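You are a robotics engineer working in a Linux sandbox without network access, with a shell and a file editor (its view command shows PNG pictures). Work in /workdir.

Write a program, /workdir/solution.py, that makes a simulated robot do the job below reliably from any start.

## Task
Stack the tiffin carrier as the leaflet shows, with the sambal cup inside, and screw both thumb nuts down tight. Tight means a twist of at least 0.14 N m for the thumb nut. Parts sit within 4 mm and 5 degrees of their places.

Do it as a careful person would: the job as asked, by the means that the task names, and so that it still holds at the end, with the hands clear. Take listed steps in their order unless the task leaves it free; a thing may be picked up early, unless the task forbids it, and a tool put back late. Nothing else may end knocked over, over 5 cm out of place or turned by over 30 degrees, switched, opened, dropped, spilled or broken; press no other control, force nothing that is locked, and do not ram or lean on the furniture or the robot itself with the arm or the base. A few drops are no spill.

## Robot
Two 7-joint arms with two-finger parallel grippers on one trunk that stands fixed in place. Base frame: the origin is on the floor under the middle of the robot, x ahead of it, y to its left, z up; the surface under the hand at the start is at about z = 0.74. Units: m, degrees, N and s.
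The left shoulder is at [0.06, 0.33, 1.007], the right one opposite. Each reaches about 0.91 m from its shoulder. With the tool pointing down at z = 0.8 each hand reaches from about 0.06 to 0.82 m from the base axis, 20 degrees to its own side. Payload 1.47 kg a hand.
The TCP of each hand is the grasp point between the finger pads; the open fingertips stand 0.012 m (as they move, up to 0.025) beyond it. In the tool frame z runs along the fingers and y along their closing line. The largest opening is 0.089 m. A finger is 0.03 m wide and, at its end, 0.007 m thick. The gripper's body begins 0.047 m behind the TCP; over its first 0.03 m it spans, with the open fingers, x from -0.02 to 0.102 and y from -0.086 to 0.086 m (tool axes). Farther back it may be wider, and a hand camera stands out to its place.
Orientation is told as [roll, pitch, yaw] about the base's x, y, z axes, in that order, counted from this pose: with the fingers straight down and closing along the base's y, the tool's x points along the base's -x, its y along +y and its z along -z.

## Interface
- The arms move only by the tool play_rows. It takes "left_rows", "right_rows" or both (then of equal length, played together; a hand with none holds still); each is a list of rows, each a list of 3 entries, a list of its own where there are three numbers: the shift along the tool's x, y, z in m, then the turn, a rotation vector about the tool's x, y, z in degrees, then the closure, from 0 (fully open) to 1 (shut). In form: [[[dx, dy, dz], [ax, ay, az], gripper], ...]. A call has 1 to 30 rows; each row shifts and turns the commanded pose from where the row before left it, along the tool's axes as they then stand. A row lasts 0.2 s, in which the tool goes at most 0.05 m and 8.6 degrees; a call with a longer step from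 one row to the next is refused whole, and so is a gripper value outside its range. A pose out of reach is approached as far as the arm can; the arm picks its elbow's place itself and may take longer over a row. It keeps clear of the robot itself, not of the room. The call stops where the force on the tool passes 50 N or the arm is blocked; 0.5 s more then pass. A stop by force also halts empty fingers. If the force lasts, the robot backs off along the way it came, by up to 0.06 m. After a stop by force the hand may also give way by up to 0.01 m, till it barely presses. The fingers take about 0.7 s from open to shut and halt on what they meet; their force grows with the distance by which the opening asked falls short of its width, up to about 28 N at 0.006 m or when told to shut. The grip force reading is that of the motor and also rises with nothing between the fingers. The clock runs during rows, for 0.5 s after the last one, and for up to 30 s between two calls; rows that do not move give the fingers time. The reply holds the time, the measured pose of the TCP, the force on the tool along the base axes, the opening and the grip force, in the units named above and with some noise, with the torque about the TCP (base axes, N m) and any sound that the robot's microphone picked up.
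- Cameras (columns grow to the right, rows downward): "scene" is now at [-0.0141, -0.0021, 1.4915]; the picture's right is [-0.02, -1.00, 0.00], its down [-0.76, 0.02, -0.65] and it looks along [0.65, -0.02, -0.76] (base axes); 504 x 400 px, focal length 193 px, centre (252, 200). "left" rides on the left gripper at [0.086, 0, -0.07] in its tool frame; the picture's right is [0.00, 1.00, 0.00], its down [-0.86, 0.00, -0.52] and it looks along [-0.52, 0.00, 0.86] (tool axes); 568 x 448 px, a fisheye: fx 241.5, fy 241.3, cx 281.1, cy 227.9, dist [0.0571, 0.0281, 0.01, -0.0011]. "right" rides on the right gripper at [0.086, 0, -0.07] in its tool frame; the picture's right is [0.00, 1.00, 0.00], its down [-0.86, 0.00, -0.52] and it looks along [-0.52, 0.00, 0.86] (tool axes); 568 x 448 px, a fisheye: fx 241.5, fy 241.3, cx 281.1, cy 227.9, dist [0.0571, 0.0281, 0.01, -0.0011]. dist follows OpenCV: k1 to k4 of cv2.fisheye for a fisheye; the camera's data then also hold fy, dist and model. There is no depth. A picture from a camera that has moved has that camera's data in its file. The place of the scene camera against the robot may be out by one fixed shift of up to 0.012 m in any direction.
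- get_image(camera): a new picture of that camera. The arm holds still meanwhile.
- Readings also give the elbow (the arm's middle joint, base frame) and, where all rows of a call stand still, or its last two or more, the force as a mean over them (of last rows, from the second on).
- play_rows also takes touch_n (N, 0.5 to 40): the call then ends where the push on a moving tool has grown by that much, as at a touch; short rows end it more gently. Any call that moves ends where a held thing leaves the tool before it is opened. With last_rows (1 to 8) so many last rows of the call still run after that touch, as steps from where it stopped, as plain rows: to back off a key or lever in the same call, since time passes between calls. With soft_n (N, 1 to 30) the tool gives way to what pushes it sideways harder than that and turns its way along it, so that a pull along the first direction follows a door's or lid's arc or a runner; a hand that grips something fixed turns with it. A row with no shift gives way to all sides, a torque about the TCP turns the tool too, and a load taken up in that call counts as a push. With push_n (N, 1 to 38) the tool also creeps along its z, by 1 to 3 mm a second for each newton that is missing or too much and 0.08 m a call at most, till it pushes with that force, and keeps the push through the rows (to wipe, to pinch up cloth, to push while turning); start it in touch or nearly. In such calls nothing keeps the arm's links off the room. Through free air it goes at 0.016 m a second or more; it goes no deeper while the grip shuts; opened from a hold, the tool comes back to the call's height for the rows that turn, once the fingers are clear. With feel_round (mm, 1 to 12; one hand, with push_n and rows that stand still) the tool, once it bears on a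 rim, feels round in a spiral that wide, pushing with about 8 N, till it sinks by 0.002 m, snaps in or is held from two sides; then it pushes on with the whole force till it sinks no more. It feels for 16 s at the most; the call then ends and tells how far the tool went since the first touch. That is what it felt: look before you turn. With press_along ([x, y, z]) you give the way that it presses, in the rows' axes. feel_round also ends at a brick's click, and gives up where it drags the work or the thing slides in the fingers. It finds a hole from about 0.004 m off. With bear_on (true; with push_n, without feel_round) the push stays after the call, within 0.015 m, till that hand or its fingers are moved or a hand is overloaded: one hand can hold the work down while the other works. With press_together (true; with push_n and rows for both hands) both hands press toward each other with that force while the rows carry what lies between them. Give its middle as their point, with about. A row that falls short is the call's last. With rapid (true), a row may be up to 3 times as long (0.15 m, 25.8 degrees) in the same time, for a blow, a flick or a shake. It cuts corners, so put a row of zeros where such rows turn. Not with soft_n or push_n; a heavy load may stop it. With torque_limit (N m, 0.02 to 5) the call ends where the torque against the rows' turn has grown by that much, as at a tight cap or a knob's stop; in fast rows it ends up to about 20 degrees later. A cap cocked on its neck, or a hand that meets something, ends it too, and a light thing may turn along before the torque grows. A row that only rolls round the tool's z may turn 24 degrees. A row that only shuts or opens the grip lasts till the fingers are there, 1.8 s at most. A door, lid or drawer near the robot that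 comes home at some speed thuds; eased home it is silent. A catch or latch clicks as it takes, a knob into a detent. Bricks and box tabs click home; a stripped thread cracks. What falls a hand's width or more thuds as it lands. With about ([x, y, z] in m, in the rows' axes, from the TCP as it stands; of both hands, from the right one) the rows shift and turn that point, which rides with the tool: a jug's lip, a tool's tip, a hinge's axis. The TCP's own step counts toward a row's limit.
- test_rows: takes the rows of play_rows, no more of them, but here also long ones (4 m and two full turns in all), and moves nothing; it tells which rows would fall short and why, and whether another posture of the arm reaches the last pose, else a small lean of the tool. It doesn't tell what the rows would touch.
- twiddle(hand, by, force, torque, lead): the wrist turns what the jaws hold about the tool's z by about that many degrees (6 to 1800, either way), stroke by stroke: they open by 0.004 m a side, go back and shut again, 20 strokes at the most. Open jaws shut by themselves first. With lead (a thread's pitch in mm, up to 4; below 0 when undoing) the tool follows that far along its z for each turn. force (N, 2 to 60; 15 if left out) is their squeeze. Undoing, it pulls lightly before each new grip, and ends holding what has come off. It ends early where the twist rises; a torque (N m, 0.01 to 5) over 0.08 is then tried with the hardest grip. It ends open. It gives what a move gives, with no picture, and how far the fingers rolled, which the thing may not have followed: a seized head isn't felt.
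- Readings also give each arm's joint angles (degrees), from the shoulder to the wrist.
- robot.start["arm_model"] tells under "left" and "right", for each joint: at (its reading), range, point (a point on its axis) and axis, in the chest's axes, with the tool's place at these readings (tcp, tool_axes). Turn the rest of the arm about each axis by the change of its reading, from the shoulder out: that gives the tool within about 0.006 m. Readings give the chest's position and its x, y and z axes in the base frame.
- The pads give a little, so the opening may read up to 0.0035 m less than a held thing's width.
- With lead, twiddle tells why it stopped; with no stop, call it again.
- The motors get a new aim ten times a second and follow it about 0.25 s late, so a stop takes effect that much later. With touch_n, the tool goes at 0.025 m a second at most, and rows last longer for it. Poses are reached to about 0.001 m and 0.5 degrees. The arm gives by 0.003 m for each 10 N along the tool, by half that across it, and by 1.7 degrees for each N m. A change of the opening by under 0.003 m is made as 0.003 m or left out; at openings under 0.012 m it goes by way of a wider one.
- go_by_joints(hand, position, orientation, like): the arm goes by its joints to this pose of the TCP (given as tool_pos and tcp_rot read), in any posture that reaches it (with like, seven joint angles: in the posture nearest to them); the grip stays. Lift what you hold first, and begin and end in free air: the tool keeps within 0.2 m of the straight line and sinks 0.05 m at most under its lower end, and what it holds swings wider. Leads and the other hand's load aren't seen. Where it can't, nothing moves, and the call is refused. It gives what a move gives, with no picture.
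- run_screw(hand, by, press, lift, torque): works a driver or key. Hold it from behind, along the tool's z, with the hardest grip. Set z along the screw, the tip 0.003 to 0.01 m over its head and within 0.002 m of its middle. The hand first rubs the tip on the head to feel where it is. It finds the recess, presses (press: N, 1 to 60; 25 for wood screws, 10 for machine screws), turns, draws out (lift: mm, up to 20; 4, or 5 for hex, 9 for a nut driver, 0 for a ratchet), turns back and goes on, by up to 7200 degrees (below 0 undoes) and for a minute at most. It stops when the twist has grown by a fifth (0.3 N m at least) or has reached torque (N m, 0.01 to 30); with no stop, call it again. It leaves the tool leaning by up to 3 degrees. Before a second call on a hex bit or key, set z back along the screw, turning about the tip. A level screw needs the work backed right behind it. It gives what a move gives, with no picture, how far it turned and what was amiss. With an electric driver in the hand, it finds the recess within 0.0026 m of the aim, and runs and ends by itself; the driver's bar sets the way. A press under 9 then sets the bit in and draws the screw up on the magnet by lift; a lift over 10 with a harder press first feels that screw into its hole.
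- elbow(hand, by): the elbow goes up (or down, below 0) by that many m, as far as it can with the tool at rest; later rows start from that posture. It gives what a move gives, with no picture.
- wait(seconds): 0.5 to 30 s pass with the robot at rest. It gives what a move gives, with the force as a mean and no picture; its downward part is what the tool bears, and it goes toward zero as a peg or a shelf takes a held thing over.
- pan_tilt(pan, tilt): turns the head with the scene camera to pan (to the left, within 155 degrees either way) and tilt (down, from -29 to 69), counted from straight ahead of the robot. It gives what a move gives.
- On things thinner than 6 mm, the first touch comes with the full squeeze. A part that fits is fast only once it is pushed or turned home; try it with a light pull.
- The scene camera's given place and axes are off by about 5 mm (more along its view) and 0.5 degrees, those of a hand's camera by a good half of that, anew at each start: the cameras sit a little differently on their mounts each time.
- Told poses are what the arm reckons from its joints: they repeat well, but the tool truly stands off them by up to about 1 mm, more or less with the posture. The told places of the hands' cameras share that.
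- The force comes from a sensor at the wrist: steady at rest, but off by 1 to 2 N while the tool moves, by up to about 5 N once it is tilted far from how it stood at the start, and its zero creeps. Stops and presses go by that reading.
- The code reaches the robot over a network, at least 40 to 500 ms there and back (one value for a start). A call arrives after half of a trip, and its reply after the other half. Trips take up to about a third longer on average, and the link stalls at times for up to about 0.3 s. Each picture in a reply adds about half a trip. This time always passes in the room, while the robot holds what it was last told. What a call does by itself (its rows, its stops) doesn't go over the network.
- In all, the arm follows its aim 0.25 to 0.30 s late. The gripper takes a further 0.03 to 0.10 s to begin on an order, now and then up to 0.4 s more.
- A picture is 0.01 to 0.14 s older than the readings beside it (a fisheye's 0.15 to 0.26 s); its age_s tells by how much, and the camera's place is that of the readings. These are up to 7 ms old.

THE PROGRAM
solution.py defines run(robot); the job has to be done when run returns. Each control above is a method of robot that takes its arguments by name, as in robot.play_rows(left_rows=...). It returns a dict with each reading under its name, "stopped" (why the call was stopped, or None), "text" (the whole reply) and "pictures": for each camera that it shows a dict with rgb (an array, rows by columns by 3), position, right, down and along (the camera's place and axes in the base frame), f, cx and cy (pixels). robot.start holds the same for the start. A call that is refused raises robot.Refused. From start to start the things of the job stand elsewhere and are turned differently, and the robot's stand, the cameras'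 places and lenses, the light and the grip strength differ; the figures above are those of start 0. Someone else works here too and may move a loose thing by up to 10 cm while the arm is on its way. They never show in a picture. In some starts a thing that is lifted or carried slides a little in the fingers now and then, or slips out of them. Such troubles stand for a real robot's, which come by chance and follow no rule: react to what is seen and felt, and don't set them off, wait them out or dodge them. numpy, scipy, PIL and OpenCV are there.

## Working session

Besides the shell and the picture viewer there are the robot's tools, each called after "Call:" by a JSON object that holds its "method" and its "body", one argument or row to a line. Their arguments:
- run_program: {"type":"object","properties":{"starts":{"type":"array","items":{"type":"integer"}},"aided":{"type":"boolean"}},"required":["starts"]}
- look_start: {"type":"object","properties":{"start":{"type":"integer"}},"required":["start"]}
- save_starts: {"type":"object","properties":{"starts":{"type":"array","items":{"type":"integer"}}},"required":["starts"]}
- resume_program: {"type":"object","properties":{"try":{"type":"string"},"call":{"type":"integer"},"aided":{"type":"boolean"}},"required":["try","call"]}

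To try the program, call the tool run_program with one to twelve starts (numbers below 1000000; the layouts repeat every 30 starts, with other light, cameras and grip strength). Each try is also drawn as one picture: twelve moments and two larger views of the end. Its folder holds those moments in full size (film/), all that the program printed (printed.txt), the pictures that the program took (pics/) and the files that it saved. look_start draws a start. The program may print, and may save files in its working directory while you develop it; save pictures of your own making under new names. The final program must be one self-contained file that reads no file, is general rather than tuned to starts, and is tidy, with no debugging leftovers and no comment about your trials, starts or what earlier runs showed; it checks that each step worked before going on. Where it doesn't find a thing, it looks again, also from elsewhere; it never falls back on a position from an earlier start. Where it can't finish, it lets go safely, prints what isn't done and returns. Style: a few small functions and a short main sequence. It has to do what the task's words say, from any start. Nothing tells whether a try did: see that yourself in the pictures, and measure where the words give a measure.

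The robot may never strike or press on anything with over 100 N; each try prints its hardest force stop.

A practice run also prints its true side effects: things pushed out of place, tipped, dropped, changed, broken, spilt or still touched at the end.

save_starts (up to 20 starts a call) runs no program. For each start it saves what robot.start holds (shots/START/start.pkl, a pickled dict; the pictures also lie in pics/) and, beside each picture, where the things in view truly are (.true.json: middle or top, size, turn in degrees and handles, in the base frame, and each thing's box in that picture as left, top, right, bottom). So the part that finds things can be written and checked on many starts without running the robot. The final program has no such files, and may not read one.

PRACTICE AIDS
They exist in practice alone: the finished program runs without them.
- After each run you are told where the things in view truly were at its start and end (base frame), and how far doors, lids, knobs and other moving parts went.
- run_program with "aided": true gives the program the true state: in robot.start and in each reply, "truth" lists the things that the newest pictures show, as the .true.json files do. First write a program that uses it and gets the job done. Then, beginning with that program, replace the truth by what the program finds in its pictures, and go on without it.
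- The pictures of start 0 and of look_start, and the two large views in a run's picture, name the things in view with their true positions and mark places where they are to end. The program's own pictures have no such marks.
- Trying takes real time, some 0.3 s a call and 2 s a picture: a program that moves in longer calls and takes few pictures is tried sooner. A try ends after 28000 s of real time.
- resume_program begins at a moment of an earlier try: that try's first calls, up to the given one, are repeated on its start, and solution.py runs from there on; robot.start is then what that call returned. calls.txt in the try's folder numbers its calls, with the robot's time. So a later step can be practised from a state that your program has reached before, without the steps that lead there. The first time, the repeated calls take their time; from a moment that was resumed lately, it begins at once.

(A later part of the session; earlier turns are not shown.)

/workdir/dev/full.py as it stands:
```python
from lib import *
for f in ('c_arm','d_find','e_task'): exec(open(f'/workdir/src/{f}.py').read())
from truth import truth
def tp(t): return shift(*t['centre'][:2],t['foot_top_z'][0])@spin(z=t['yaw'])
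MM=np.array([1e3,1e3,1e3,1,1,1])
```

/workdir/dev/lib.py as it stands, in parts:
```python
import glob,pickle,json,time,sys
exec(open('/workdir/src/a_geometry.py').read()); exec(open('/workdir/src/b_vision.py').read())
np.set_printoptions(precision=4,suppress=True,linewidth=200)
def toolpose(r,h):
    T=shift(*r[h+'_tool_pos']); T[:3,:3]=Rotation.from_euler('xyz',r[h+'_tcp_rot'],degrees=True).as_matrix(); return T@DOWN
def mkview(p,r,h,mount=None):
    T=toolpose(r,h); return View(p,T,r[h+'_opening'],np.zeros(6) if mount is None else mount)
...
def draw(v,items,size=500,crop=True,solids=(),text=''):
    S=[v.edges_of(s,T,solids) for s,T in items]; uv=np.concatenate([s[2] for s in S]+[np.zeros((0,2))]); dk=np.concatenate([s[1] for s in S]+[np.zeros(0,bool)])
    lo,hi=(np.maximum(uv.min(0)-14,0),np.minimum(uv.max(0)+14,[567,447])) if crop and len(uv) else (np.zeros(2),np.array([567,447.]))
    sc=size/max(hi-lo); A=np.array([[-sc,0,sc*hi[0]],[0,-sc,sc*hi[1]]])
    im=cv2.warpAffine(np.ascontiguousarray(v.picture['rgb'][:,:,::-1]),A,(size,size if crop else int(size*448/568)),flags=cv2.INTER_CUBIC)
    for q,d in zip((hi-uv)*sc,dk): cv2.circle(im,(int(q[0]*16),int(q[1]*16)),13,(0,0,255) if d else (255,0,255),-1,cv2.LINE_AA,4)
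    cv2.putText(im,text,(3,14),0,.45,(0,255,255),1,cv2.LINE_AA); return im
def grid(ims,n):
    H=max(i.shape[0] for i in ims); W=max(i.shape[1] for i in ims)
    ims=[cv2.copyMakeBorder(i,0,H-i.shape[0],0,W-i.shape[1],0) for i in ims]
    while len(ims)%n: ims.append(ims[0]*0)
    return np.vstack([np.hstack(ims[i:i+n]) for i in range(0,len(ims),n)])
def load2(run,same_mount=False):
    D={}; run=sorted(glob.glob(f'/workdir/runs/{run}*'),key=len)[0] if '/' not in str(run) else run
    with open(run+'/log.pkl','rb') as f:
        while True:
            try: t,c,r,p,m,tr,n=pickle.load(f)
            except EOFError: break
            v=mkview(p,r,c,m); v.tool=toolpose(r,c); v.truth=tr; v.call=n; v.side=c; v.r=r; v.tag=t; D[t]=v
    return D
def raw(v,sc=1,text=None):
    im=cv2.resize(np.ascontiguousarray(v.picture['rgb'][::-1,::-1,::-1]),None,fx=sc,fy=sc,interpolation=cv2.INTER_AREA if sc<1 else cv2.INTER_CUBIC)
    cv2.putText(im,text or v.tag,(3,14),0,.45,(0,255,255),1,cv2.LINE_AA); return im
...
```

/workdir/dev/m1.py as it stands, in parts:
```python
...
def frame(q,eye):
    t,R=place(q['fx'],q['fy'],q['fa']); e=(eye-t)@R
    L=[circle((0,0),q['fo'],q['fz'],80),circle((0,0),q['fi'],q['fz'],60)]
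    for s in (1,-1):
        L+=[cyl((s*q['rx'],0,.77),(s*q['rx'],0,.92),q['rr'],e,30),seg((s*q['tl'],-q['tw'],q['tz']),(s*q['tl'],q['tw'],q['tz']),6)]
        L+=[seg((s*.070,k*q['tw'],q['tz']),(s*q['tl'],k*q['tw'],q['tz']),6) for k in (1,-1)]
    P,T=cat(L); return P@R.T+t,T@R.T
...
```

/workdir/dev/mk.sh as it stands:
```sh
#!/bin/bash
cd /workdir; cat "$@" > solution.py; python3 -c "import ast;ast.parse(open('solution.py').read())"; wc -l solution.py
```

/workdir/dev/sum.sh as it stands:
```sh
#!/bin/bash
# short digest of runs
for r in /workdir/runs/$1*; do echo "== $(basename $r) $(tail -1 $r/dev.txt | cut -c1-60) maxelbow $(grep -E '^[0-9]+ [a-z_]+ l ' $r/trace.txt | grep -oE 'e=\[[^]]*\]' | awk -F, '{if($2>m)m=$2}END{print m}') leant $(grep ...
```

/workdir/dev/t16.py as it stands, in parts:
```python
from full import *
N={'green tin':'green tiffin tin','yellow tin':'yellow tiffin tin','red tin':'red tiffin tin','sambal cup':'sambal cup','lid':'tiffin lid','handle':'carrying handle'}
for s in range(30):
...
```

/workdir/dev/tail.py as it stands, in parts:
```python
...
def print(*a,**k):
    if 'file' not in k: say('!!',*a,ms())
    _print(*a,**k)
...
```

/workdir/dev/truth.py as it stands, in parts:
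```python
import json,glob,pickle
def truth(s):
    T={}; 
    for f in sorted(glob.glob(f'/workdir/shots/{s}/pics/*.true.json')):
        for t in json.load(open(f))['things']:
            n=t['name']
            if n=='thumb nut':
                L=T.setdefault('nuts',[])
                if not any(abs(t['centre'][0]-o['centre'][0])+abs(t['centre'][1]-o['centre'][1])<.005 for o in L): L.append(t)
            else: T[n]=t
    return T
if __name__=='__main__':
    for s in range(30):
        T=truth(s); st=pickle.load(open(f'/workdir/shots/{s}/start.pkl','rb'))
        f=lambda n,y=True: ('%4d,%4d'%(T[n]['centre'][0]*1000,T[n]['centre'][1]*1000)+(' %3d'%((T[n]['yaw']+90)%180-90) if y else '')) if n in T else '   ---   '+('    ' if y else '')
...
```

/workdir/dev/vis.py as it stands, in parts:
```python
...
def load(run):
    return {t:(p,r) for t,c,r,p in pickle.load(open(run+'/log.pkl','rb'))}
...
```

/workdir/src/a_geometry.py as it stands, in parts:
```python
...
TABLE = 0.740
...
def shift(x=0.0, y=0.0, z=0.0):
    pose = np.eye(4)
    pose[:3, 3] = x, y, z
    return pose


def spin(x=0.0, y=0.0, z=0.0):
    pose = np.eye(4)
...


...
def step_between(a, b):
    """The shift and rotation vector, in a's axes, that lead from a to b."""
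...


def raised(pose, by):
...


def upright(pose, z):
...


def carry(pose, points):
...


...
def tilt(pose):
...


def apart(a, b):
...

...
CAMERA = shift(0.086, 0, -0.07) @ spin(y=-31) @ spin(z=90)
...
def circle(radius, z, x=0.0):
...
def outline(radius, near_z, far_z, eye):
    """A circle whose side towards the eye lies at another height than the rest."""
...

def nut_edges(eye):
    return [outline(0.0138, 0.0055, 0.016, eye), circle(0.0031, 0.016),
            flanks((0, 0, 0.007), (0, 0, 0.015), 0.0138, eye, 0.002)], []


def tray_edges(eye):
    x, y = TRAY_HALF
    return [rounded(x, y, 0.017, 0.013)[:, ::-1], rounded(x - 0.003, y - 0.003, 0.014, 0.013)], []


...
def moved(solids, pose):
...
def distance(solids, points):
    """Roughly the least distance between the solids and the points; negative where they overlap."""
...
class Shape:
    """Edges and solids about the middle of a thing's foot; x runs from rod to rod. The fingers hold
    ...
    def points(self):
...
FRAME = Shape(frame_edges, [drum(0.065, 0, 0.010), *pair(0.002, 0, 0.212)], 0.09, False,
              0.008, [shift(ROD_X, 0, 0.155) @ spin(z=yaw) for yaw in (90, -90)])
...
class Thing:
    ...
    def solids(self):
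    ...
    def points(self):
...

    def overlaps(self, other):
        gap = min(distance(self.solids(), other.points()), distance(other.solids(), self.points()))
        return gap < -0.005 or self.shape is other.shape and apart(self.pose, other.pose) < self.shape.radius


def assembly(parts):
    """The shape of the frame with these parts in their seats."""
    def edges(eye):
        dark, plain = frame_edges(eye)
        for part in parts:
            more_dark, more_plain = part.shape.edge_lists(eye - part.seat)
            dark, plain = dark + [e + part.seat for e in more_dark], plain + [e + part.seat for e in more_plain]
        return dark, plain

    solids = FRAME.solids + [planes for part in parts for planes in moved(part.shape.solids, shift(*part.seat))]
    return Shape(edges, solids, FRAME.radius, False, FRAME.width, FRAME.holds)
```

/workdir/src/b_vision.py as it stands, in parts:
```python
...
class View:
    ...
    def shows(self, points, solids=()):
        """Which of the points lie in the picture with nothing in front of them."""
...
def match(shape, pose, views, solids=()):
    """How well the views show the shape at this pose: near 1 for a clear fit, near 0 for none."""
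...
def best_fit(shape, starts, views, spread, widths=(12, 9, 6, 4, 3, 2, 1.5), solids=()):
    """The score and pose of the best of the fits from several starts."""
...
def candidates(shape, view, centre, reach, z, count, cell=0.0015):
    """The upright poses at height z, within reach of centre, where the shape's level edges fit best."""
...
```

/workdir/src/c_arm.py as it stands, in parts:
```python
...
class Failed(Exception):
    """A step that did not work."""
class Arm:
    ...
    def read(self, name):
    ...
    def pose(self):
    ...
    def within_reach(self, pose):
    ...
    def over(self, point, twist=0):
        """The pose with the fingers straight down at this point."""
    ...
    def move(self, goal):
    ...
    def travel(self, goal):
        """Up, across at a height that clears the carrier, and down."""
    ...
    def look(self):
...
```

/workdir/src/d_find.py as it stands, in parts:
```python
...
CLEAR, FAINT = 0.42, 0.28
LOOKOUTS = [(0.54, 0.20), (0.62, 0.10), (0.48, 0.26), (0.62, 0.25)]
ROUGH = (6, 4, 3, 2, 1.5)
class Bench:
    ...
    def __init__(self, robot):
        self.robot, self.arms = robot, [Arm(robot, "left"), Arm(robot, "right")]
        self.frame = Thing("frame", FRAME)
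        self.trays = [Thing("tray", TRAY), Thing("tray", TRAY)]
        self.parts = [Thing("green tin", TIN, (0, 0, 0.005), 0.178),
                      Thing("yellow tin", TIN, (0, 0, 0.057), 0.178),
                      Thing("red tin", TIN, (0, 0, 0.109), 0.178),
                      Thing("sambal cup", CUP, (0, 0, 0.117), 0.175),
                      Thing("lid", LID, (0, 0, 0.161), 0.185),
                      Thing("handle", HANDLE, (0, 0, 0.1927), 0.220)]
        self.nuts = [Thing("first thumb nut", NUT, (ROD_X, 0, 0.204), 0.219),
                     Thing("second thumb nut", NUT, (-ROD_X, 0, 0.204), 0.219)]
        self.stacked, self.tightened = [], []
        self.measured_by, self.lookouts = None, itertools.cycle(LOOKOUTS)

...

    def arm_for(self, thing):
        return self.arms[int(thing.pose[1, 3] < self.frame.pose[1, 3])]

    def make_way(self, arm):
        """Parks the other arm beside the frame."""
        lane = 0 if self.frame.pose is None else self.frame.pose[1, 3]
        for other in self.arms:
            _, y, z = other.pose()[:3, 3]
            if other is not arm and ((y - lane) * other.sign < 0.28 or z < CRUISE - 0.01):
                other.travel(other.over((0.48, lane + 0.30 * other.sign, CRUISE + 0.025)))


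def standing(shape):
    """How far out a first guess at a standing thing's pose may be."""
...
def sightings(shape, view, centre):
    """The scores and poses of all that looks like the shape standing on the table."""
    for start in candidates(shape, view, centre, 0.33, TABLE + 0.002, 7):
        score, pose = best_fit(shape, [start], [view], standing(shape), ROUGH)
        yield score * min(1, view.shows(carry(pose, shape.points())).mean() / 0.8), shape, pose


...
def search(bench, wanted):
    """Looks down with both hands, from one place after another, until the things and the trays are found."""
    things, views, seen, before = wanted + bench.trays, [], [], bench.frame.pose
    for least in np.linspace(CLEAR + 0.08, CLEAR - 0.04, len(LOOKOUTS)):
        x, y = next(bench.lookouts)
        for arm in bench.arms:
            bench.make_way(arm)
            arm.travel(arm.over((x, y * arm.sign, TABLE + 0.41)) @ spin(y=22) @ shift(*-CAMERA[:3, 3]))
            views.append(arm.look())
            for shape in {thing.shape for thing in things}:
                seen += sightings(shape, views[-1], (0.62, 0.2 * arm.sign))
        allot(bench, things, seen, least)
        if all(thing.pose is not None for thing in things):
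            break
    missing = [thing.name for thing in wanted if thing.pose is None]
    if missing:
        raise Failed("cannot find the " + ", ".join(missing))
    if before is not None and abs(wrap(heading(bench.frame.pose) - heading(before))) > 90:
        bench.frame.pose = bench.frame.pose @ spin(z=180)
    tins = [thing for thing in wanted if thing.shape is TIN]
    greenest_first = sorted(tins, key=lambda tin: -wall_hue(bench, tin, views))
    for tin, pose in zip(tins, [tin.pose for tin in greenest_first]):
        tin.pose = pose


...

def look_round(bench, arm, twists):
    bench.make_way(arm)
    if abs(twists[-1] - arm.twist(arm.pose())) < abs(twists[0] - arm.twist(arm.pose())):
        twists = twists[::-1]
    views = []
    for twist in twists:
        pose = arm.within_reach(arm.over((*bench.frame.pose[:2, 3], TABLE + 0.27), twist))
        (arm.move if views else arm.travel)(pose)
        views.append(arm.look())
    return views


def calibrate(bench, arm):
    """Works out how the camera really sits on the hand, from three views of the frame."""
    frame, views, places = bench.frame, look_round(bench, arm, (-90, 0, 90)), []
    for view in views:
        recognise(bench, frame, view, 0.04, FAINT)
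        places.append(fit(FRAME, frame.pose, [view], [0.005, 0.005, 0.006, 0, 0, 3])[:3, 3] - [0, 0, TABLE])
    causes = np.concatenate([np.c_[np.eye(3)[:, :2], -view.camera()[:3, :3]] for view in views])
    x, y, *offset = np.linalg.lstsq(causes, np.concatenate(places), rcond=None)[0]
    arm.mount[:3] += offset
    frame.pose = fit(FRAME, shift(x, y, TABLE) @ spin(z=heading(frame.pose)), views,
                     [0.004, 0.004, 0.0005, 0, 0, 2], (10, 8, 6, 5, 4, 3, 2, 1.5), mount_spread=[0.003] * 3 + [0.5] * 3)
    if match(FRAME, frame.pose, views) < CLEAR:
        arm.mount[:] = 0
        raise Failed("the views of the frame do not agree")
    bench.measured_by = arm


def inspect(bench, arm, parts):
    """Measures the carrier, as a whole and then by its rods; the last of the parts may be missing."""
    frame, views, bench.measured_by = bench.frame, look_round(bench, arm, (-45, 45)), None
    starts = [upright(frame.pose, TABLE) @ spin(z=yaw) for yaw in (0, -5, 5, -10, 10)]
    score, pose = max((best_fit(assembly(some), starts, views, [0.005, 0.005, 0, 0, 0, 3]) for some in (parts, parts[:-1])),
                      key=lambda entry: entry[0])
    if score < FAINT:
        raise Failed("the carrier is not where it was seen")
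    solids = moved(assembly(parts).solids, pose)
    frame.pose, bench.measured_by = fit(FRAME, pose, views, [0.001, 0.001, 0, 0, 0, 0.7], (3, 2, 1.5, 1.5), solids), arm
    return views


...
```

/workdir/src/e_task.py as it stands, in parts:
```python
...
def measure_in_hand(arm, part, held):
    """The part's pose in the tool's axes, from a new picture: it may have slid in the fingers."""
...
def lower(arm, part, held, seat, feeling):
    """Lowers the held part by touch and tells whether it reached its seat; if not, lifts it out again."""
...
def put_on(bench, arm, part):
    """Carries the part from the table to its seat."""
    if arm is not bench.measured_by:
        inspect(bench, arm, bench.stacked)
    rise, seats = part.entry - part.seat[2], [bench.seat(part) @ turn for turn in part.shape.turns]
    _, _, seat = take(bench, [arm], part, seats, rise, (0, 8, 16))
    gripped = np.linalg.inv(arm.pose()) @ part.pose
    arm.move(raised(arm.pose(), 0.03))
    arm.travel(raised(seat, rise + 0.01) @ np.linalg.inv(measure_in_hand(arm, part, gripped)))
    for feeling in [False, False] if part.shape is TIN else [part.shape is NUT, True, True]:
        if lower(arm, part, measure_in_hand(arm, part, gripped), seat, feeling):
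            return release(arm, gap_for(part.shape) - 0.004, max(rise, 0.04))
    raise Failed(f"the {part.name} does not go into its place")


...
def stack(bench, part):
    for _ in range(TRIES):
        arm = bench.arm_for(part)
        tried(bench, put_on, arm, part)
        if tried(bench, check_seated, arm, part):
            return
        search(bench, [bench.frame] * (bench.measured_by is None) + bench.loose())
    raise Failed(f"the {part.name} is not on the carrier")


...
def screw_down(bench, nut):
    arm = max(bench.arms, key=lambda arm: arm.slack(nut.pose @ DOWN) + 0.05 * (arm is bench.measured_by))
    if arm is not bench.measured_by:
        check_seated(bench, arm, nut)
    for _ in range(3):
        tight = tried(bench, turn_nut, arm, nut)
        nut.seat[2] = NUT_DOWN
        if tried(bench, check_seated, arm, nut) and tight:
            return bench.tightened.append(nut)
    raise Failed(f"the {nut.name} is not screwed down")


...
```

```bash
cd /workdir; dev/sum.sh 015; cd runs; grep -E "nut" 015_start55/dev.txt | tail -12; grep -E "second" 015_start58/dev.txt | head -5;  grep -E "second" 015_start41/dev.txt; grep -E "second" 015_start33/dev.txt; grep -B3 -A12 -E "green tin is not" 015_start54/dev.txt
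```

```text
== 015_start33 #471 !! The carrier is stacked and both thumb nuts are tight maxelbow  0.3251 leant 0 touch2 1
#435 !! Trouble: the second thumb nut does not sit in its place [0.41]
#453 !! Trouble: the second thumb nut does not sit in its place [0.42]
== 015_start36 #423 !! The carrier is stacked and both thumb nuts are tight maxelbow  0.33 leant 0 touch2 0
== 015_start38 #88 !! Not done: put on the green tin, put on the yellow tin maxelbow  0.3309 leant 0 touch2 0
#30 !! Trouble: cannot find the second thumb nut [0.35, 0.19, 0.19, 0.24]
#59 !! Trouble: cannot find the second thumb nut [0.35, 0.25, 0.26, 0.19]
#88 !! Trouble: cannot find the second thumb nut [0.34, 0.33, 0.19, 0.19]
#88 !! Trouble: the parts are not ready to be stacked []
== 015_start41 #465 !! The carrier is stacked and both thumb nuts are tight maxelbow  0.367 leant 0 touch2 0
#381 !! Trouble: the fingers do not close on the second thumb nut []
#392 !! Trouble: the second thumb nut does not sit in its place [-0.02]
== 015_start51 #432 !! The carrier is stacked and both thumb nuts are tight maxelbow  0.341 leant 0 touch2 0
== 015_start54 #526 !! The carrier is stacked and both thumb nuts are tight maxelbow  0.351 leant 0 touch2 0
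#60 !! Trouble: the green tin is not where it was seen [0.05]
#68 !! Trouble: the green tin does not sit in its place [-0.04]
#215 !! Trouble: the sambal cup is not where it was seen [0.38]
#223 !! Trouble: the sambal cup does not sit in its place [0.16]
#238 !! Trouble: the sambal cup is not where it was seen [0.33]
#246 !! Trouble: the sambal cup does not sit in its place [0.19]
#445 !! Trouble: the second thumb nut is not where it was seen [0.41]
#452 !! Trouble: the second thumb nut does not sit in its place [-0.03]
== 015_start55 #390 !! Not done: put on the second thumb nut, tighten the f maxelbow  0.3281 leant 0 touch2 0
#353 !! Trouble: the first thumb nut does not sit in its place [0.36]
#371 !! Trouble: the first thumb nut does not sit in its place [0.32]
#389 !! Trouble: the first thumb nut does not sit in its place [0.31]
#389 !! Trouble: the first thumb nut is not screwed down []
== 015_start58 #441 !! Not done: put on the second thumb nut, tighten the s maxelbow  0.3242 leant 0 touch2 0
#357 !! Trouble: the second thumb nut is not where it was seen [0.28]
#364 !! Trouble: the second thumb nut does not sit in its place [-0.16]
#375 !! Trouble: the second thumb nut is not where it was seen [0.31]
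#382 !! Trouble: the second thumb nut does not sit in its place [-0.13]
#392 !! Trouble: the second thumb nut is not where it was seen [0.34]
#399 !! Trouble: the second thumb nut does not sit in its place [-0.17]
#409 !! Trouble: the second thumb nut is not where it was seen [0.31]
#416 !! Trouble: the second thumb nut does not sit in its place [-0.17]
#426 !! Trouble: the second thumb nut is not where it was seen [0.35]
#433 !! Trouble: the second thumb nut does not sit in its place [-0.17]
#440 !! Trouble: the second thumb nut is not on the carrier []
#8  found first thumb nut (531.9 146.6 742.6 y-0.0 t0.0) err(0.9 -0.4 -1.4 y0.0)
#8  found second thumb nut (541.2 351.6 741.6 y-0.0 t0.0) err(1.2 -2.4 -2.4 y0.0)
#291  see first thumb nut 52take (530.7 147.8 744.0 y1.5 t0.0) err(-0.3 0.8 0.0 y0.0) [0.85]
#295  see first thumb nut 53take (531.4 149.1 744.0 y1.4 t0.0) err(0.4 2.1 0.0 y0.0) [0.56]
#300  took first thumb nut left (0.0 0.0 36.2 y-120.0 t0.0) 0.0282
#324 seated first thumb nut [-0.1  0.  -2.  -0.1  0.5 -0. ] [0.48] t 474.2
#353 !! Trouble: the first thumb nut does not sit in its place [0.36]
#371 !! Trouble: the first thumb nut does not sit in its place [0.32]
#389 !! Trouble: the first thumb nut does not sit in its place [0.31]
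#389 !! Trouble: the first thumb nut is not screwed down []
#390 !! Not done: put on the second thumb nut, tighten the first thumb nut, tighten the second thumb nut []
#8  found second thumb nut (646.4 340.2 741.9 y-0.0 t0.0) err(2.4 2.2 1.9 y0.0)
#357 !! Trouble: the second thumb nut is not where it was seen [0.28]
#364 !! Trouble: the second thumb nut does not sit in its place [-0.16]
#371  found second thumb nut (643.9 335.5 741.6 y-0.0 t0.0) err(-0.1 -2.5 1.6 y0.0)
#375 !! Trouble: the second thumb nut is not where it was seen [0.31]
#24  found second thumb nut (700.7 477.4 741.4 y-0.0 t0.0) err(-2.3 -6.6 1.4 y0.0)
#371  see second thumb nut 64take (702.9 484.2 740.0 y3.4 t0.0) err(-0.1 0.2 0.0 y0.0) [0.58]
#375  see second thumb nut 65take (701.8 484.7 740.0 y3.3 t0.0) err(-1.2 0.7 0.0 y0.0) [0.58]
#381 !! Trouble: the fingers do not close on the second thumb nut []
#392 !! Trouble: the second thumb nut does not sit in its place [-0.02]
#399  found second thumb nut (610.4 491.3 741.5 y-0.0 t0.0) err(0.4 -2.7 1.5 y0.0)
#403  see second thumb nut 70take (609.1 495.3 740.0 y3.3 t0.0) err(-0.9 1.3 0.0 y0.0) [0.44]
#407  see second thumb nut 71take (609.6 495.3 740.0 y3.2 t0.0) err(-0.4 1.3 0.0 y0.0) [0.63]
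#412  took second thumb nut left (0.0 0.0 29.7 y-90.0 t0.0) 0.0279
#433 seated second thumb nut [ 0.2 -0.3 -2.   0.3 -0.3 -0. ] [0.71] t 819.8
#441 seated second thumb nut [ 0.1  0.6 -1.  -0.7 -1.8  0. ] [0.71] t 834.3
#464 seated second thumb nut [-0.   0.4 -1.1 -0.1  0.1  0. ] [0.63] t 1016.6
#8  found second thumb nut (581.4 131.9 742.0 y-0.0 t0.0) err(-2.6 -1.1 -2.0 y0.0)
#368  see second thumb nut 61take (582.9 135.0 744.0 y0.7 t0.0) err(-1.1 2.0 0.0 y0.0) [0.87]
#372  see second thumb nut 62take (583.4 134.5 744.0 y0.6 t0.0) err(-0.6 1.5 0.0 y0.0) [0.85]
#378  took second thumb nut left (0.0 0.0 29.7 y-90.0 t0.0) 0.028
#399 seated second thumb nut [ 0.5 -0.3 -1.  -1.  -1.  -0. ] [0.6] t 817.8
#407 seated second thumb nut [ 0.5  0.3 -0.8  0.6 -0.5 -0. ] [0.6] t 835.7
#435 !! Trouble: the second thumb nut does not sit in its place [0.41]
#453 !! Trouble: the second thumb nut does not sit in its place [0.42]
#470 seated second thumb nut [ 0.5  0.  -1.  -0.2  0.1 -0. ] [0.43] t 1117.5
#42 cal left [-1.53 -1.77  4.71 -0.3   0.   -0.03] (569.2 65.1 740.0 y100.0 t0.0) err(-0.8 -0.9 0.0 y-0.0) [0.63, 0.65, 0.69]
#53 cal right [-0.57 -0.12  4.62 -0.41  0.09  0.13] (570.4 66.9 740.0 y100.1 t0.0) err(0.4 0.9 0.0 y0.1) [0.58, 0.46, 0.65]
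#56  see green tin 10take (673.6 -270.7 744.0 y0.6 t0.0) err(1.6 1.3 0.0 y0.6) [0.82]
#60 !! Trouble: the green tin is not where it was seen [0.05]
#68  inspect 13insp right (570.0 66.8 740.0 y100.0 t0.0) err(-0.0 0.8 0.0 y0.0) [0.32, 0.69]
#68 !! Trouble: the green tin does not sit in its place [-0.04]
#84  hue 74 (646.5 -286.0 743.0 y1.0 t0.0)
#84  hue 25 (663.9 294.7 743.2 y0.2 t0.0)
#84  hue 40 (663.9 444.8 742.1 y0.4 t0.0)
#84  found frame (570.0 66.8 740.0 y100.0 t0.0) err(-0.0 0.8 0.0 y0.0)
#84  found tray (642.3 -203.3 739.2 y90.4 t0.0) err(0.3 0.7 -0.8 y0.4)
#84  found tray (629.1 369.0 739.3 y90.3 t0.0) err(-0.9 -1.0 -0.7 y0.3)
#84  found green tin (646.5 -286.0 743.0 y1.0 t0.0) err(0.5 1.0 -1.0 y-0.0)
#84  found yellow tin (663.9 444.8 742.1 y0.4 t0.0) err(-1.1 -0.2 -1.9 y0.4)
#84  found red tin (663.9 294.7 743.2 y0.2 t0.0) err(-1.1 -0.3 -0.8 y0.2)
#84  found sambal cup (698.8 -127.4 742.1 y-0.0 t0.0) err(153.8 -497.4 -1.9 y0.0)
```

```bash
cd /workdir/dev && cat > t21.py <<'E'
from full import *
def tnuts(v): return [tp(t) for t in v.truth if t['name'].startswith('thumb')]
ims=[]
for run,calls in (('015_start58',(357,375)),('015_start55',(353,)),('015_start33',(435,)),('015_start54',(445,))):
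    D=load2(run); L=list(D.values())
    for c in calls:
        k=max(i for i,v in enumerate(L) if v.call<=c)
        for v in L[k-(1 if run[-2:] in('55','33') else 0):k+1]:
            ns=tnuts(v); n=min(ns,key=lambda n:apart(n,v.tool)) if run[-2:] not in('33',) else min(ns,key=lambda n:n[0,3])
            if run[-2:]=='55': n=max(ns,key=lambda n:n[2,3])
            f=fit(NUT,n,[v],[.003,.003,.003,0,0,0],ROUGH)
            ims.append(draw(v,[(NUT,f)],300,text=f'{run[-2:]} {v.tag} {match(NUT,f,[v]):.2f} {(step_between(n,f)*MM)[:3].round(1)}'))
            ims.append(raw(v,300/568))
cv2.imwrite('../view/a.png',grid(ims,4))
E
python3 t21.py
```

```text
(no output)
```

View /workdir/view/a.png

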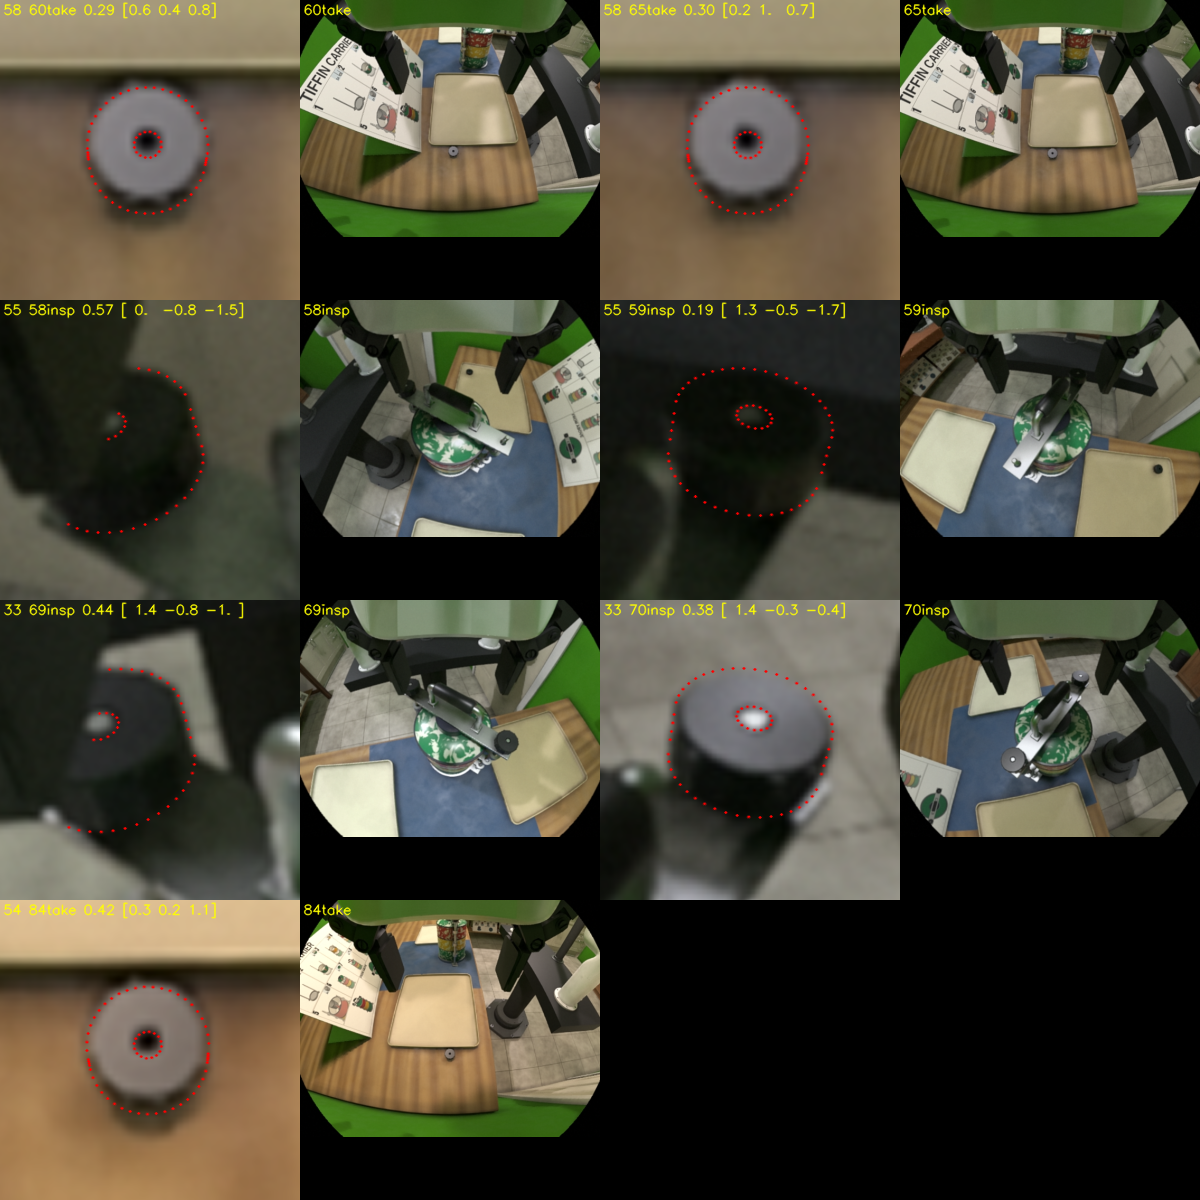

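```bash
cd /workdir/dev && cat > nutdata.py <<'E'
from full import *
import copy
out=[]
for run in sorted(glob.glob('../runs/01[2-9]_*')+glob.glob('../runs/02*')):
    try: D=load2(run)
    except Exception as e: print(run,e); continue
    prev=None
    for t,v in D.items():
        if not v.truth: continue
        ns=[tp(x) for x in v.truth if x['name'].startswith('thumb')]
        kind=''.join(c for c in t if c.isalpha())
        if kind=='search': out.append((run[8:],t,kind,v.picture,v.r,v.side,v.mount,ns,v.truth))
        elif kind in('take','hand'):
            ns=[n for n in ns if apart(n,v.tool)<.02]
            if ns: out.append((run[8:],t,kind,v.picture,v.r,v.side,v.mount,ns,v.truth))
pickle.dump(out,open('nutdata.pkl','wb')); print(len(out),{k:sum(o[2]==k for o in out) for k in('search','take','hand')})
E
python3 nutdata.py; cat > t22.py <<'E'
from full import *
D=pickle.load(open('nutdata.pkl','rb'))
def top_near(eye,r=.0138,z=.016):
    e=circle(r,z); m=e.mean(1)[:,:2]; return e[((eye[:2]-m)*m).sum(1)>0]
def v0(eye): return nut_edges(eye)
def v1(eye): return [],nut_edges(eye)[0]
def v2(eye): return [],nut_edges(eye)[0]+[top_near(eye)]
def v3(eye): return [],[circle(.0135,.016),circle(.0031,.016)]
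def v4(eye):
    o=outline(0.0138,0.0055,0.016,eye)
    return [o[o[:,0,2]<.01]],[circle(.0135,.016),circle(.0031,.016)]
def v5(eye): return [],[circle(.0128,.016),circle(.0028,.016)]
V={k:Shape(globals()[k],NUT.solids,NUT.radius,True,NUT.width,NUT.holds) for k in ('v0','v1','v2','v3','v4','v5')}
rng=np.random.default_rng(0); R={}
for run,t,kind,p,r,side,m,ns,tr in D:
    if kind=='search': continue
    v=mkview(p,r,side,m); n=ns[0]; T=toolpose(r,side); k=kind if kind=='hand' else 'far' if T[2,3]>.95 else 'near'
    s0=shift(*rng.normal(0,.0015,2),0)@n
    for name,S in V.items():
        if kind=='hand': sc,f=best_fit(S,[s0],[v],[.004,.004,.004,1,1,0])
        else: sc,f=best_fit(S,[s0],[v],[.004,.004,0,0,0,0],ROUGH)
        R.setdefault((k,name),[]).append(np.r_[sc,(f[:3,3]-n[:3,3])@T[:3,:3]*1e3])
for k in sorted(R):
    a=np.array(R[k]); print(k,len(a),'score min/10%/med',np.percentile(a[:,0],[0,10,50]).round(2),'mean',a[:,1:].mean(0).round(1),'sd',a[:,1:].std(0).round(1),'max',abs(a[:,1:]).max(0).round(1))
E
python3 t22.py
```

```text
248 {'search': 134, 'take': 69, 'hand': 45}
('far', 'v0') 38 score min/10%/med [0.2  0.33 0.69] mean [ 0.3 -0.  -0. ] sd [0.6 0.5 0. ] max [1.9 1.1 0. ]
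('far', 'v1') 38 score min/10%/med [0.53 0.59 0.74] mean [ 0.2 -0.  -0. ] sd [0.6 0.6 0. ] max [1.9 1.5 0. ]
('far', 'v2') 38 score min/10%/med [0.55 0.59 0.73] mean [ 0.1 -0.1 -0. ] sd [0.9 0.7 0. ] max [2.1 1.8 0. ]
('far', 'v3') 38 score min/10%/med [0.51 0.58 0.74] mean [-0.1  0.1  0. ] sd [0.9 0.6 0. ] max [1.6 1.6 0. ]
('far', 'v4') 38 score min/10%/med [0.57 0.66 0.73] mean [-0.  0. -0.] sd [0.7 0.6 0. ] max [1.5 1.4 0. ]
('far', 'v5') 38 score min/10%/med [0.56 0.58 0.7 ] mean [-0.4  0.1 -0. ] sd [0.9 0.5 0. ] max [2.7 1.3 0. ]
('hand', 'v0') 45 score min/10%/med [0.47 0.57 0.69] mean [-0.2 -0.1  1.1] sd [0.6 0.5 0.8] max [1.4 1.3 3.2]
('hand', 'v1') 45 score min/10%/med [0.49 0.58 0.69] mean [-0.2 -0.1  1.1] sd [0.6 0.5 0.8] max [1.4 1.3 3.3]
('hand', 'v2') 45 score min/10%/med [0.39 0.54 0.61] mean [-0.1 -0.1  1.1] sd [0.6 0.5 0.8] max [1.4 1.4 3.1]
('hand', 'v3') 45 score min/10%/med [0.32 0.5  0.67] mean [-0.9 -0.1  1.5] sd [1.6 0.5 1.3] max [3.4 1.3 3.9]
('hand', 'v4') 45 score min/10%/med [0.38 0.51 0.63] mean [ 0.3 -0.1  0.5] sd [0.6 0.5 0.7] max [1.2 1.2 2.2]
('hand', 'v5') 45 score min/10%/med [0.35 0.54 0.68] mean [ 1.4 -0.1 -1. ] sd [1.  0.5 0.8] max [5.5 1.3 2.8]
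('near', 'v0') 31 score min/10%/med [0.54 0.56 0.69] mean [ 0.5 -0.1  0. ] sd [0.7 0.5 0. ] max [2.  1.2 0. ]
('near', 'v1') 31 score min/10%/med [0.33 0.64 0.77] mean [ 0.4 -0.1  0. ] sd [0.7 0.6 0. ] max [2.  2.4 0. ]
('near', 'v2') 31 score min/10%/med [0.51 0.6  0.71] mean [ 0.5 -0.1  0. ] sd [0.7 0.6 0. ] max [2.  1.8 0. ]
('near', 'v3') 31 score min/10%/med [0.51 0.57 0.7 ] mean [ 0.3 -0.1  0. ] sd [0.7 0.6 0. ] max [1.9 1.5 0. ]
('near', 'v4') 31 score min/10%/med [0.5  0.55 0.71] mean [ 0.3 -0.   0. ] sd [0.7 0.6 0. ] max [1.7 1.4 0. ]
('near', 'v5') 31 score min/10%/med [0.49 0.54 0.62] mean [-0. -0.  0.] sd [0.6 0.5 0. ] max [1.3 1.3 0. ]
```

```bash
cd /workdir/runs && grep -B4 -A4 'lower False' 015_start33/dev.txt | cut -c1-160; for r in 01[45]*; do echo -n "$r: "; grep hue $r/dev.txt | awk '{printf "%s ",$3}'; echo; done; grep -h -oE 'inspect.*err.*' 015*/dev.txt | grep -oE 'err\(.*\)' | tr -d 'ery()' | awk '{for(i=1;i<=4;i++){s[i]+=$i;q[i]+=$i*$i;a=$i<0?-$i:$i;if(a>m[i])m[i]=a};n++}END{for(i=1;i<=4;i++)print s[i]/n,sqrt(q[i]/n),m[i]}'
```

```text
#60  see green tin 11take (721.3 -414.2 744.0 y176.6 t0.0) err(-0.7 0.8 0.0 y0.6) [0.81]
#65  took green tin right (-0.0 -60.5 52.7 y-0.0 t0.0) 0.0064
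#68  inhand 12hand [ 1.  -1.4 -0.9 -0.4 -0.3 -0.5] err(-0.7 1.3 -0.0 y0.1) [0.79, 0.8]
#73  inhand 13hand [ 0.4 -1.4 -4.8 -0.3 -0.2 -2.4] err(-0.9 0.0 -0.2 y0.3) [0.78, 0.78]
#80  lower False [ -1.3   0.4 181.2  -0.1   0.2   0. ] [-0.2 -0.1 -1.9]
#82  inhand 14hand [ -1.1  -1.4 -10.8  -0.2   1.3  -3.7] err(-0.6 1.2 2.5 y0.2) [0.77, 0.77]
#87  lower True [ 0.5  0.2 -0.7  0.1 -0.1 -0.1] [-0.8  0.1 -0.2]
#98  inspect 16insp right (582.6 -22.2 740.0 y41.0 t0.0) err(-0.4 0.8 0.0 y-0.0) [0.62, 0.45]
#98 seated green tin [-0.2 -0.2 -0.3  0.6 -0.3  0.1] [0.6] t 191.9
014_start12: 43 80 19 
014_start17: 40 75 25 22 41 82 
014_start2: 25 42 94 
014_start28: 44 96 19 100 23 44 
015_start33: 43 24 99 
015_start36: 46 18 100 
015_start38: 
015_start41: 26 116 45 
015_start51: 23 106 46 
015_start54: 22 75 39 74 25 40 
015_start55: 88 41 23 
015_start58: 44 95 15 
-0.0196262 0.516006 1.1
-0.0560748 0.704591 1.7
0 0 
-0.123364 0.384999 1.1
```

```bash
cd /workdir/dev && cat > t23.py <<'E'
src=open('t22.py').read(); exec(src[:src.index('rng=')])
from multiprocessing import Pool
def job(o):
    run,t,kind,p,r,side,m,ns,tr=o
    v=mkview(p,r,side,m); T=toolpose(r,side); res={}
    big=[(tp(x),{'green':.09,'yello':.09,'red t':.09,'carri':.09,'tiffi':.063,'carry':.09,'samba':.026}[x['name'][:5]]) for x in tr if x['name'][:5] in('green','yello','red t','carri','carry','samba') or x['name']=='tiffin lid']
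    for name in('v0','v1','v4'):
        S=list(sightings(V[name],v,(.63,T[1,3])))
        tru=[max([s for s,_,q in S if apart(q,n)<.012],default=0) for n in ns if n[2,3]<.75 and abs(n[1,3]-T[1,3])<.3]
        fal=[(round(s,2),tuple(q[:2,3].round(2))) for s,_,q in S if all(apart(q,n)>.012 for n in ns) and all(apart(q,b)>rr for b,rr in big)]
        res[name]=(tru,max(fal,default=(0,0)))
    return run,t,res
with Pool(2) as pl: out=pl.map(job,[o for o in D if o[2]=='search'][::2]+[o for o in D if o[2]=='search'][1::6])
for name in('v0','v1','v4'):
    tr=np.array([x for _,_,r in out for x in r[name][0]]); fa=sorted([r[name][1]+(a,b) for a,b,r in out],key=lambda e:-e[0])
    print(name,len(tr),'true pct',np.percentile(tr,[0,5,10,25,50]).round(2),'false',np.percentile([f[0] for f in fa],[50,75,90,100]),fa[:4])
E
time python3 t23.py
```

```text
v0 108 true pct [0.   0.   0.   0.63 0.76] false [0.14  0.2   0.251 0.42 ] [(np.float64(0.42), (np.float64(0.95), np.float64(0.33)), '015_start58', '63search'), (np.float64(0.42), (np.float64(0.95), np.float64(0.33)), '015_start58', '83search'), (np.float64(0.41), (np.float64(0.95), np.float64(0.33)), '014_start28', '14search'), (np.float64(0.4), (np.float64(0.95), np.float64(0.33)), '014_start28', '79search')]
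v1 108 true pct [0.   0.   0.   0.66 0.76] false [0.26  0.3   0.391 0.64 ] [(np.float64(0.64), (np.float64(0.53), np.float64(-0.09)), '013_start2', '40search'), (np.float64(0.55), (np.float64(0.51), np.float64(-0.06)), '013_start2', '34search'), (np.float64(0.54), (np.float64(0.95), np.float64(0.33)), '015_start58', '83search'), (np.float64(0.51), (np.float64(0.95), np.float64(0.33)), '015_start58', '63search')]
v4 108 true pct [0.   0.   0.23 0.65 0.71] false [0.3   0.34  0.391 0.57 ] [(np.float64(0.57), (np.float64(0.53), np.float64(-0.09)), '013_start2', '40search'), (np.float64(0.47), (np.float64(0.96), np.float64(0.18)), '015_start58', '83search'), (np.float64(0.45), (np.float64(0.87), np.float64(0.19)), '015_start51', '0search'), (np.float64(0.42), (np.float64(0.75), np.float64(-0.02)), '013_start2', '36search')]
real	0m37.935s
user	1m9.457s
sys	0m1.634s
```

```bash
cd /workdir/dev && cat > t24.py <<'E'
src=open('t22.py').read(); exec(src[:src.index('rng=')])
S4=V['v4']; ims=[]
for o in [o for o in D if o[2]=='search']:
    run,t,kind,p,r,side,m,ns,tr=o
    v=mkview(p,r,side,m); T=toolpose(r,side)
    ns=[n for n in ns if n[2,3]<.75 and abs(n[1,3]-T[1,3])<.3]
    if not ns: continue
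    C=candidates(S4,v,(.6,T[1,3]),.33,TABLE+.002,30)
    for n in ns:
        rank=next((i for i,c in enumerate(C) if apart(c,n)<.012),None)
        if rank is None or rank>4:
            sc,f=best_fit(S4,[n],[v],standing(S4),ROUGH); print(run,t,rank,round(sc,2),P(n),P(T),v.shows(carry(n,S4.points())).mean().round(2))
            if len(ims)<12: ims+=[raw(v,.5,run+t)]
cv2.imwrite('../view/a.png',grid(ims,4))
E
python3 t24.py
```

```text
013_start2 34search None 0.0 (577.0 388.0 744.0 y-177.0 t0.0) (585.1 114.5 1036.0 y157.8 t31.1) 0.0
013_start28 0search 6 0.61 (498.0 38.0 744.0 y-90.0 t0.0) (503.6 210.1 1036.0 y164.8 t30.7) 1.0
013_start6 28search None 0.0 (555.0 337.0 740.0 y-103.0 t0.0) (585.1 114.5 1036.1 y157.7 t31.0) 0.0
013_start6 78search None 0.0 (555.0 337.0 740.0 y-103.0 t0.0) (585.3 114.3 1036.0 y158.0 t31.1) 0.0
014_start17 3search 28 0.47 (581.0 361.0 744.0 y175.0 t0.0) (570.6 120.6 1052.3 y157.6 t22.1) 0.24
014_start28 0search 6 0.61 (498.0 38.0 744.0 y-90.0 t0.0) (488.5 214.0 1053.0 y164.8 t21.9) 1.0
014_start28 16search 6 0.56 (498.0 38.0 744.0 y-90.0 t0.0) (427.5 268.7 1052.7 y170.4 t21.8) 1.0
015_start38 4search None -0.0 (746.0 537.0 740.0 y69.0 t0.0) (427.4 268.9 1052.5 y170.5 t21.9) 1.0
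015_start38 6search 16 0.04 (746.0 537.0 740.0 y69.0 t0.0) (567.3 257.5 1052.7 y172.0 t21.8) 1.0
015_start38 12search None -0.01 (746.0 537.0 740.0 y69.0 t0.0) (427.4 268.9 1053.0 y170.5 t21.9) 1.0
015_start38 14search 17 0.07 (746.0 537.0 740.0 y69.0 t0.0) (567.4 257.5 1052.8 y172.0 t21.9) 1.0
015_start38 20search None -0.02 (746.0 537.0 740.0 y69.0 t0.0) (427.3 268.8 1052.9 y170.6 t21.9) 1.0
015_start38 22search 12 0.09 (746.0 537.0 740.0 y69.0 t0.0) (566.6 257.5 1053.1 y171.9 t22.0) 1.0
015_start41 0search None -0.05 (703.0 484.0 740.0 y-177.0 t0.0) (488.1 214.0 1052.8 y164.6 t21.9) 1.0
```

```bash
cd /workdir && python3 - <<'E'
p='src/a_geometry.py'; s=open(p).read()
old=s[s.index('def nut_edges'):s.index('def tray_edges')]
s=s.replace(old,'''def nut_edges(eye):
    foot = outline(0.0138, 0.0055, 0.016, eye)
    return [foot[foot[:, 0, 2] < 0.01]], [circle(0.0135, 0.016), circle(0.0031, 0.016)]


''')
old=s[s.index('    def overlaps'):s.index('def assembly')]
s=s.replace(old,'''    def overlaps(self, other):
        if self.shape is other.shape and apart(self.pose, other.pose) < self.shape.radius:
            return True
        return any(distance(a.solids(), np.r_[b.points(), [a.pose[:3, 3] * [0, 0, 1] + [*b.pose[:2, 3], 0.01]]]) < -0.005
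                   for a, b in ((self, other), (other, self)) if TRAY not in (a.shape, b.shape))


''')
open(p,'w').write(s)
E
grep -n "overlaps" src/*.py
```

```text
src/a_geometry.py:274:    def overlaps(self, other):
src/d_find.py:72:            if any(thing.overlaps(other) for other in bench.others(thing)):
```

```bash
cd /workdir && python3 - <<'E'
p='src/a_geometry.py'; s=open(p).read()
old=s[s.index('    def overlaps'):s.index('def assembly')]
s=s.replace(old,'''    def covers(self, other):
        """Whether, seen from above, the other thing reaches into this one."""
        if self.shape is other.shape and apart(self.pose, other.pose) < self.shape.radius:
            return True
        walls = moved([planes[planes[:, 2] == 0] for planes in self.shape.solids], self.pose)
        return other.shape is not TRAY and distance(walls, np.r_[other.points(), [other.pose[:3, 3]]]) < -0.007


''')
open(p,'w').write(s)
p='src/d_find.py'; s=open(p).read()
s=s.replace("if any(thing.overlaps(other) for other in bench.others(thing)):","if any(thing.covers(other) or other.covers(thing) for other in bench.others(thing)):")
s=s.replace("LOOKOUTS = [(0.54, 0.20), (0.62, 0.10), (0.48, 0.26), (0.62, 0.25)]","LOOKOUTS = [(0.54, 0.22), (0.62, 0.40), (0.62, 0.12), (0.50, 0.36), (0.68, 0.28)]")
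s=s.replace("candidates(shape, view, centre, 0.33, TABLE + 0.002, 7)","candidates(shape, view, centre, 0.33, TABLE + 0.002, 12)")
s=s.replace('''        x, y = next(bench.lookouts)
        for arm in bench.arms:
            bench.make_way(arm)
            arm.travel(arm.over((x, y * arm.sign, TABLE + 0.41)) @ spin(y=22) @ shift(*-CAMERA[:3, 3]))
''','''        x, aside = next(bench.lookouts)
        for arm in bench.arms:
            y = bench.lane() + aside * arm.sign
            bench.make_way(arm)
            arm.travel(arm.over((x, y, TABLE + 0.41)) @ spin(y=22) @ shift(*-CAMERA[:3, 3]))
''')
s=s.replace("sightings(shape, views[-1], (0.62, 0.2 * arm.sign))","sightings(shape, views[-1], (0.56, y))")
s=s.replace('''        return self.arms[int(thing.pose[1, 3] < self.frame.pose[1, 3])]
''','''        return self.arms[int(thing.pose[1, 3] < self.lane())]
''')
s=s.replace('''    def arm_for(self, thing):''','''    def lane(self):
        """The line between the two arms' sides of the table."""
        return 0.0 if self.frame.pose is None else self.frame.pose[1, 3]

    def arm_for(self, thing):''')
s=s.replace('''        lane = 0 if self.frame.pose is None else self.frame.pose[1, 3]
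''','')
s=s.replace("((y - lane) * other.sign < 0.28","((y - self.lane()) * other.sign < 0.28").replace("other.over((0.48, lane + 0.30 * other.sign","other.over((0.48, self.lane() + 0.30 * other.sign")
old=s[s.index('def look_round'):s.index('def calibrate')]
s=s.replace(old,'''def look_round(bench, arm, spot, twists):
    """Views from above the spot with the hand turned to each of the twists."""
    bench.make_way(arm)
    if abs(twists[-1] - arm.twist(arm.pose())) < abs(twists[0] - arm.twist(arm.pose())):
        twists = twists[::-1]
    views = []
    for twist in twists:
        pose = arm.within_reach(arm.over((*spot[:2, 3], TABLE + 0.27), twist))
        (arm.move if views else arm.travel)(pose)
        views.append(arm.look())
    return views


''')
s=s.replace("look_round(bench, arm, (-90, 0, 90))","look_round(bench, arm, bench.frame.pose, (-90, 0, 90))")
s=s.replace('''        raise Failed("the views of the frame do not agree")
    bench.measured_by = arm
''','''        raise Failed("the views of the frame do not agree")
    bench.measured = (arm, 0)
''')
old=s[s.index('def inspect'):]
s=s.replace(old,'''def inspect(bench, arm, part):
    """Measures the carrier from above the part's seat, as a whole and then by its rods; the part may be missing."""
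    frame, views, bench.measured = bench.frame, look_round(bench, arm, bench.seat(part), (-45, 45)), None
    starts = [upright(frame.pose, TABLE) @ spin(z=yaw) for yaw in (0, -5, 5, -10, 10)]
    others = [other for other in bench.stacked if other is not part]
    fits = [(*best_fit(shape, starts, views, [0.005, 0.005, 0, 0, 0, 3]), shape)
            for shape in (assembly(others), assembly(others + [part]))]
    score, pose, shape = max(fits, key=lambda entry: entry[0])
    if score < FAINT:
        raise Failed("the carrier is not where it was seen")
    frame.pose = fit(FRAME, pose, views, [0.001, 0.001, 0, 0, 0, 0.7], (3, 2, 1.5, 1.5), moved(shape.solids, pose))
    bench.measured = (arm, part.seat[0])
    return views


def check_seated(bench, arm, part):
    """Counts the part as stacked if it shows in its seat."""
    views, seat = inspect(bench, arm, part), bench.seat(part)
    score, pose = best_fit(part.shape, [seat], views, [0.003, 0.003, 0.004, 2, 2, 0 if part.shape.is_round else 2], ROUGH)
    if score < CLEAR or np.linalg.norm(step_between(seat, pose)[:3]) > 0.004 or tilt(pose) > 4:
        raise Failed(f"the {part.name} does not sit in its place")
    part.pose = pose
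    if part not in bench.stacked:
        bench.stacked.append(part)
        bench.frame.shape = assembly(bench.stacked)
''')
s=s.replace("self.measured_by, self.lookouts","self.measured, self.lookouts")
open(p,'w').write(s)
p='src/e_task.py'; s=open(p).read()
s=s.replace('''    if arm is not bench.measured_by:
        inspect(bench, arm, bench.stacked)
''','''    if bench.measured != (arm, part.seat[0]):
        inspect(bench, arm, part)
''')
s=s.replace('''    gripped = np.linalg.inv(arm.pose()) @ part.pose
    arm.move(raised(arm.pose(), 0.03))
    arm.travel(raised(seat, rise + 0.01) @ np.linalg.inv(measure_in_hand(arm, part, gripped)))
''','''    held = np.linalg.inv(arm.pose()) @ part.pose
    arm.move(raised(arm.pose(), 0.03))
    held = measure_in_hand(arm, part, held)
    arm.travel(raised(seat, rise + 0.01) @ np.linalg.inv(held))
''')
s=s.replace('''        if lower(arm, part, measure_in_hand(arm, part, gripped), seat, feeling):''','''        held = measure_in_hand(arm, part, held)
        if lower(arm, part, held, seat, feeling):''')
s=s.replace("[bench.frame] * (bench.measured_by is None)","[bench.frame] * (bench.measured is None)")
s=s.replace('''0.05 * (arm is bench.measured_by))
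    if arm is not bench.measured_by:
''','''0.05 * (arm in bench.measured))
    if arm not in bench.measured:
''')
open(p,'w').write(s)
E
grep -n "measured" src/*.py; dev/mk.sh src/*.py dev/harness.py dev/tail.py; python3 -m pyflakes solution.py | head
```

```text
src/a_geometry.py:4:It is measured again in the fingers and then lowered on to its place by touch.
src/d_find.py:25:        self.measured, self.lookouts = None, itertools.cycle(LOOKOUTS)
src/d_find.py:167:    bench.measured = (arm, 0)
src/d_find.py:172:    frame, views, bench.measured = bench.frame, look_round(bench, arm, bench.seat(part), (-45, 45)), None
src/d_find.py:181:    bench.measured = (arm, part.seat[0])
src/e_task.py:134:    if bench.measured != (arm, part.seat[0]):
src/e_task.py:167:        search(bench, [bench.frame] * (bench.measured is None) + bench.loose())
src/e_task.py:193:    arm = max(bench.arms, key=lambda arm: arm.slack(nut.pose @ DOWN) + 0.05 * (arm in bench.measured))
src/e_task.py:194:    if arm not in bench.measured:
1117 solution.py
python3.13: No module named pyflakes
```

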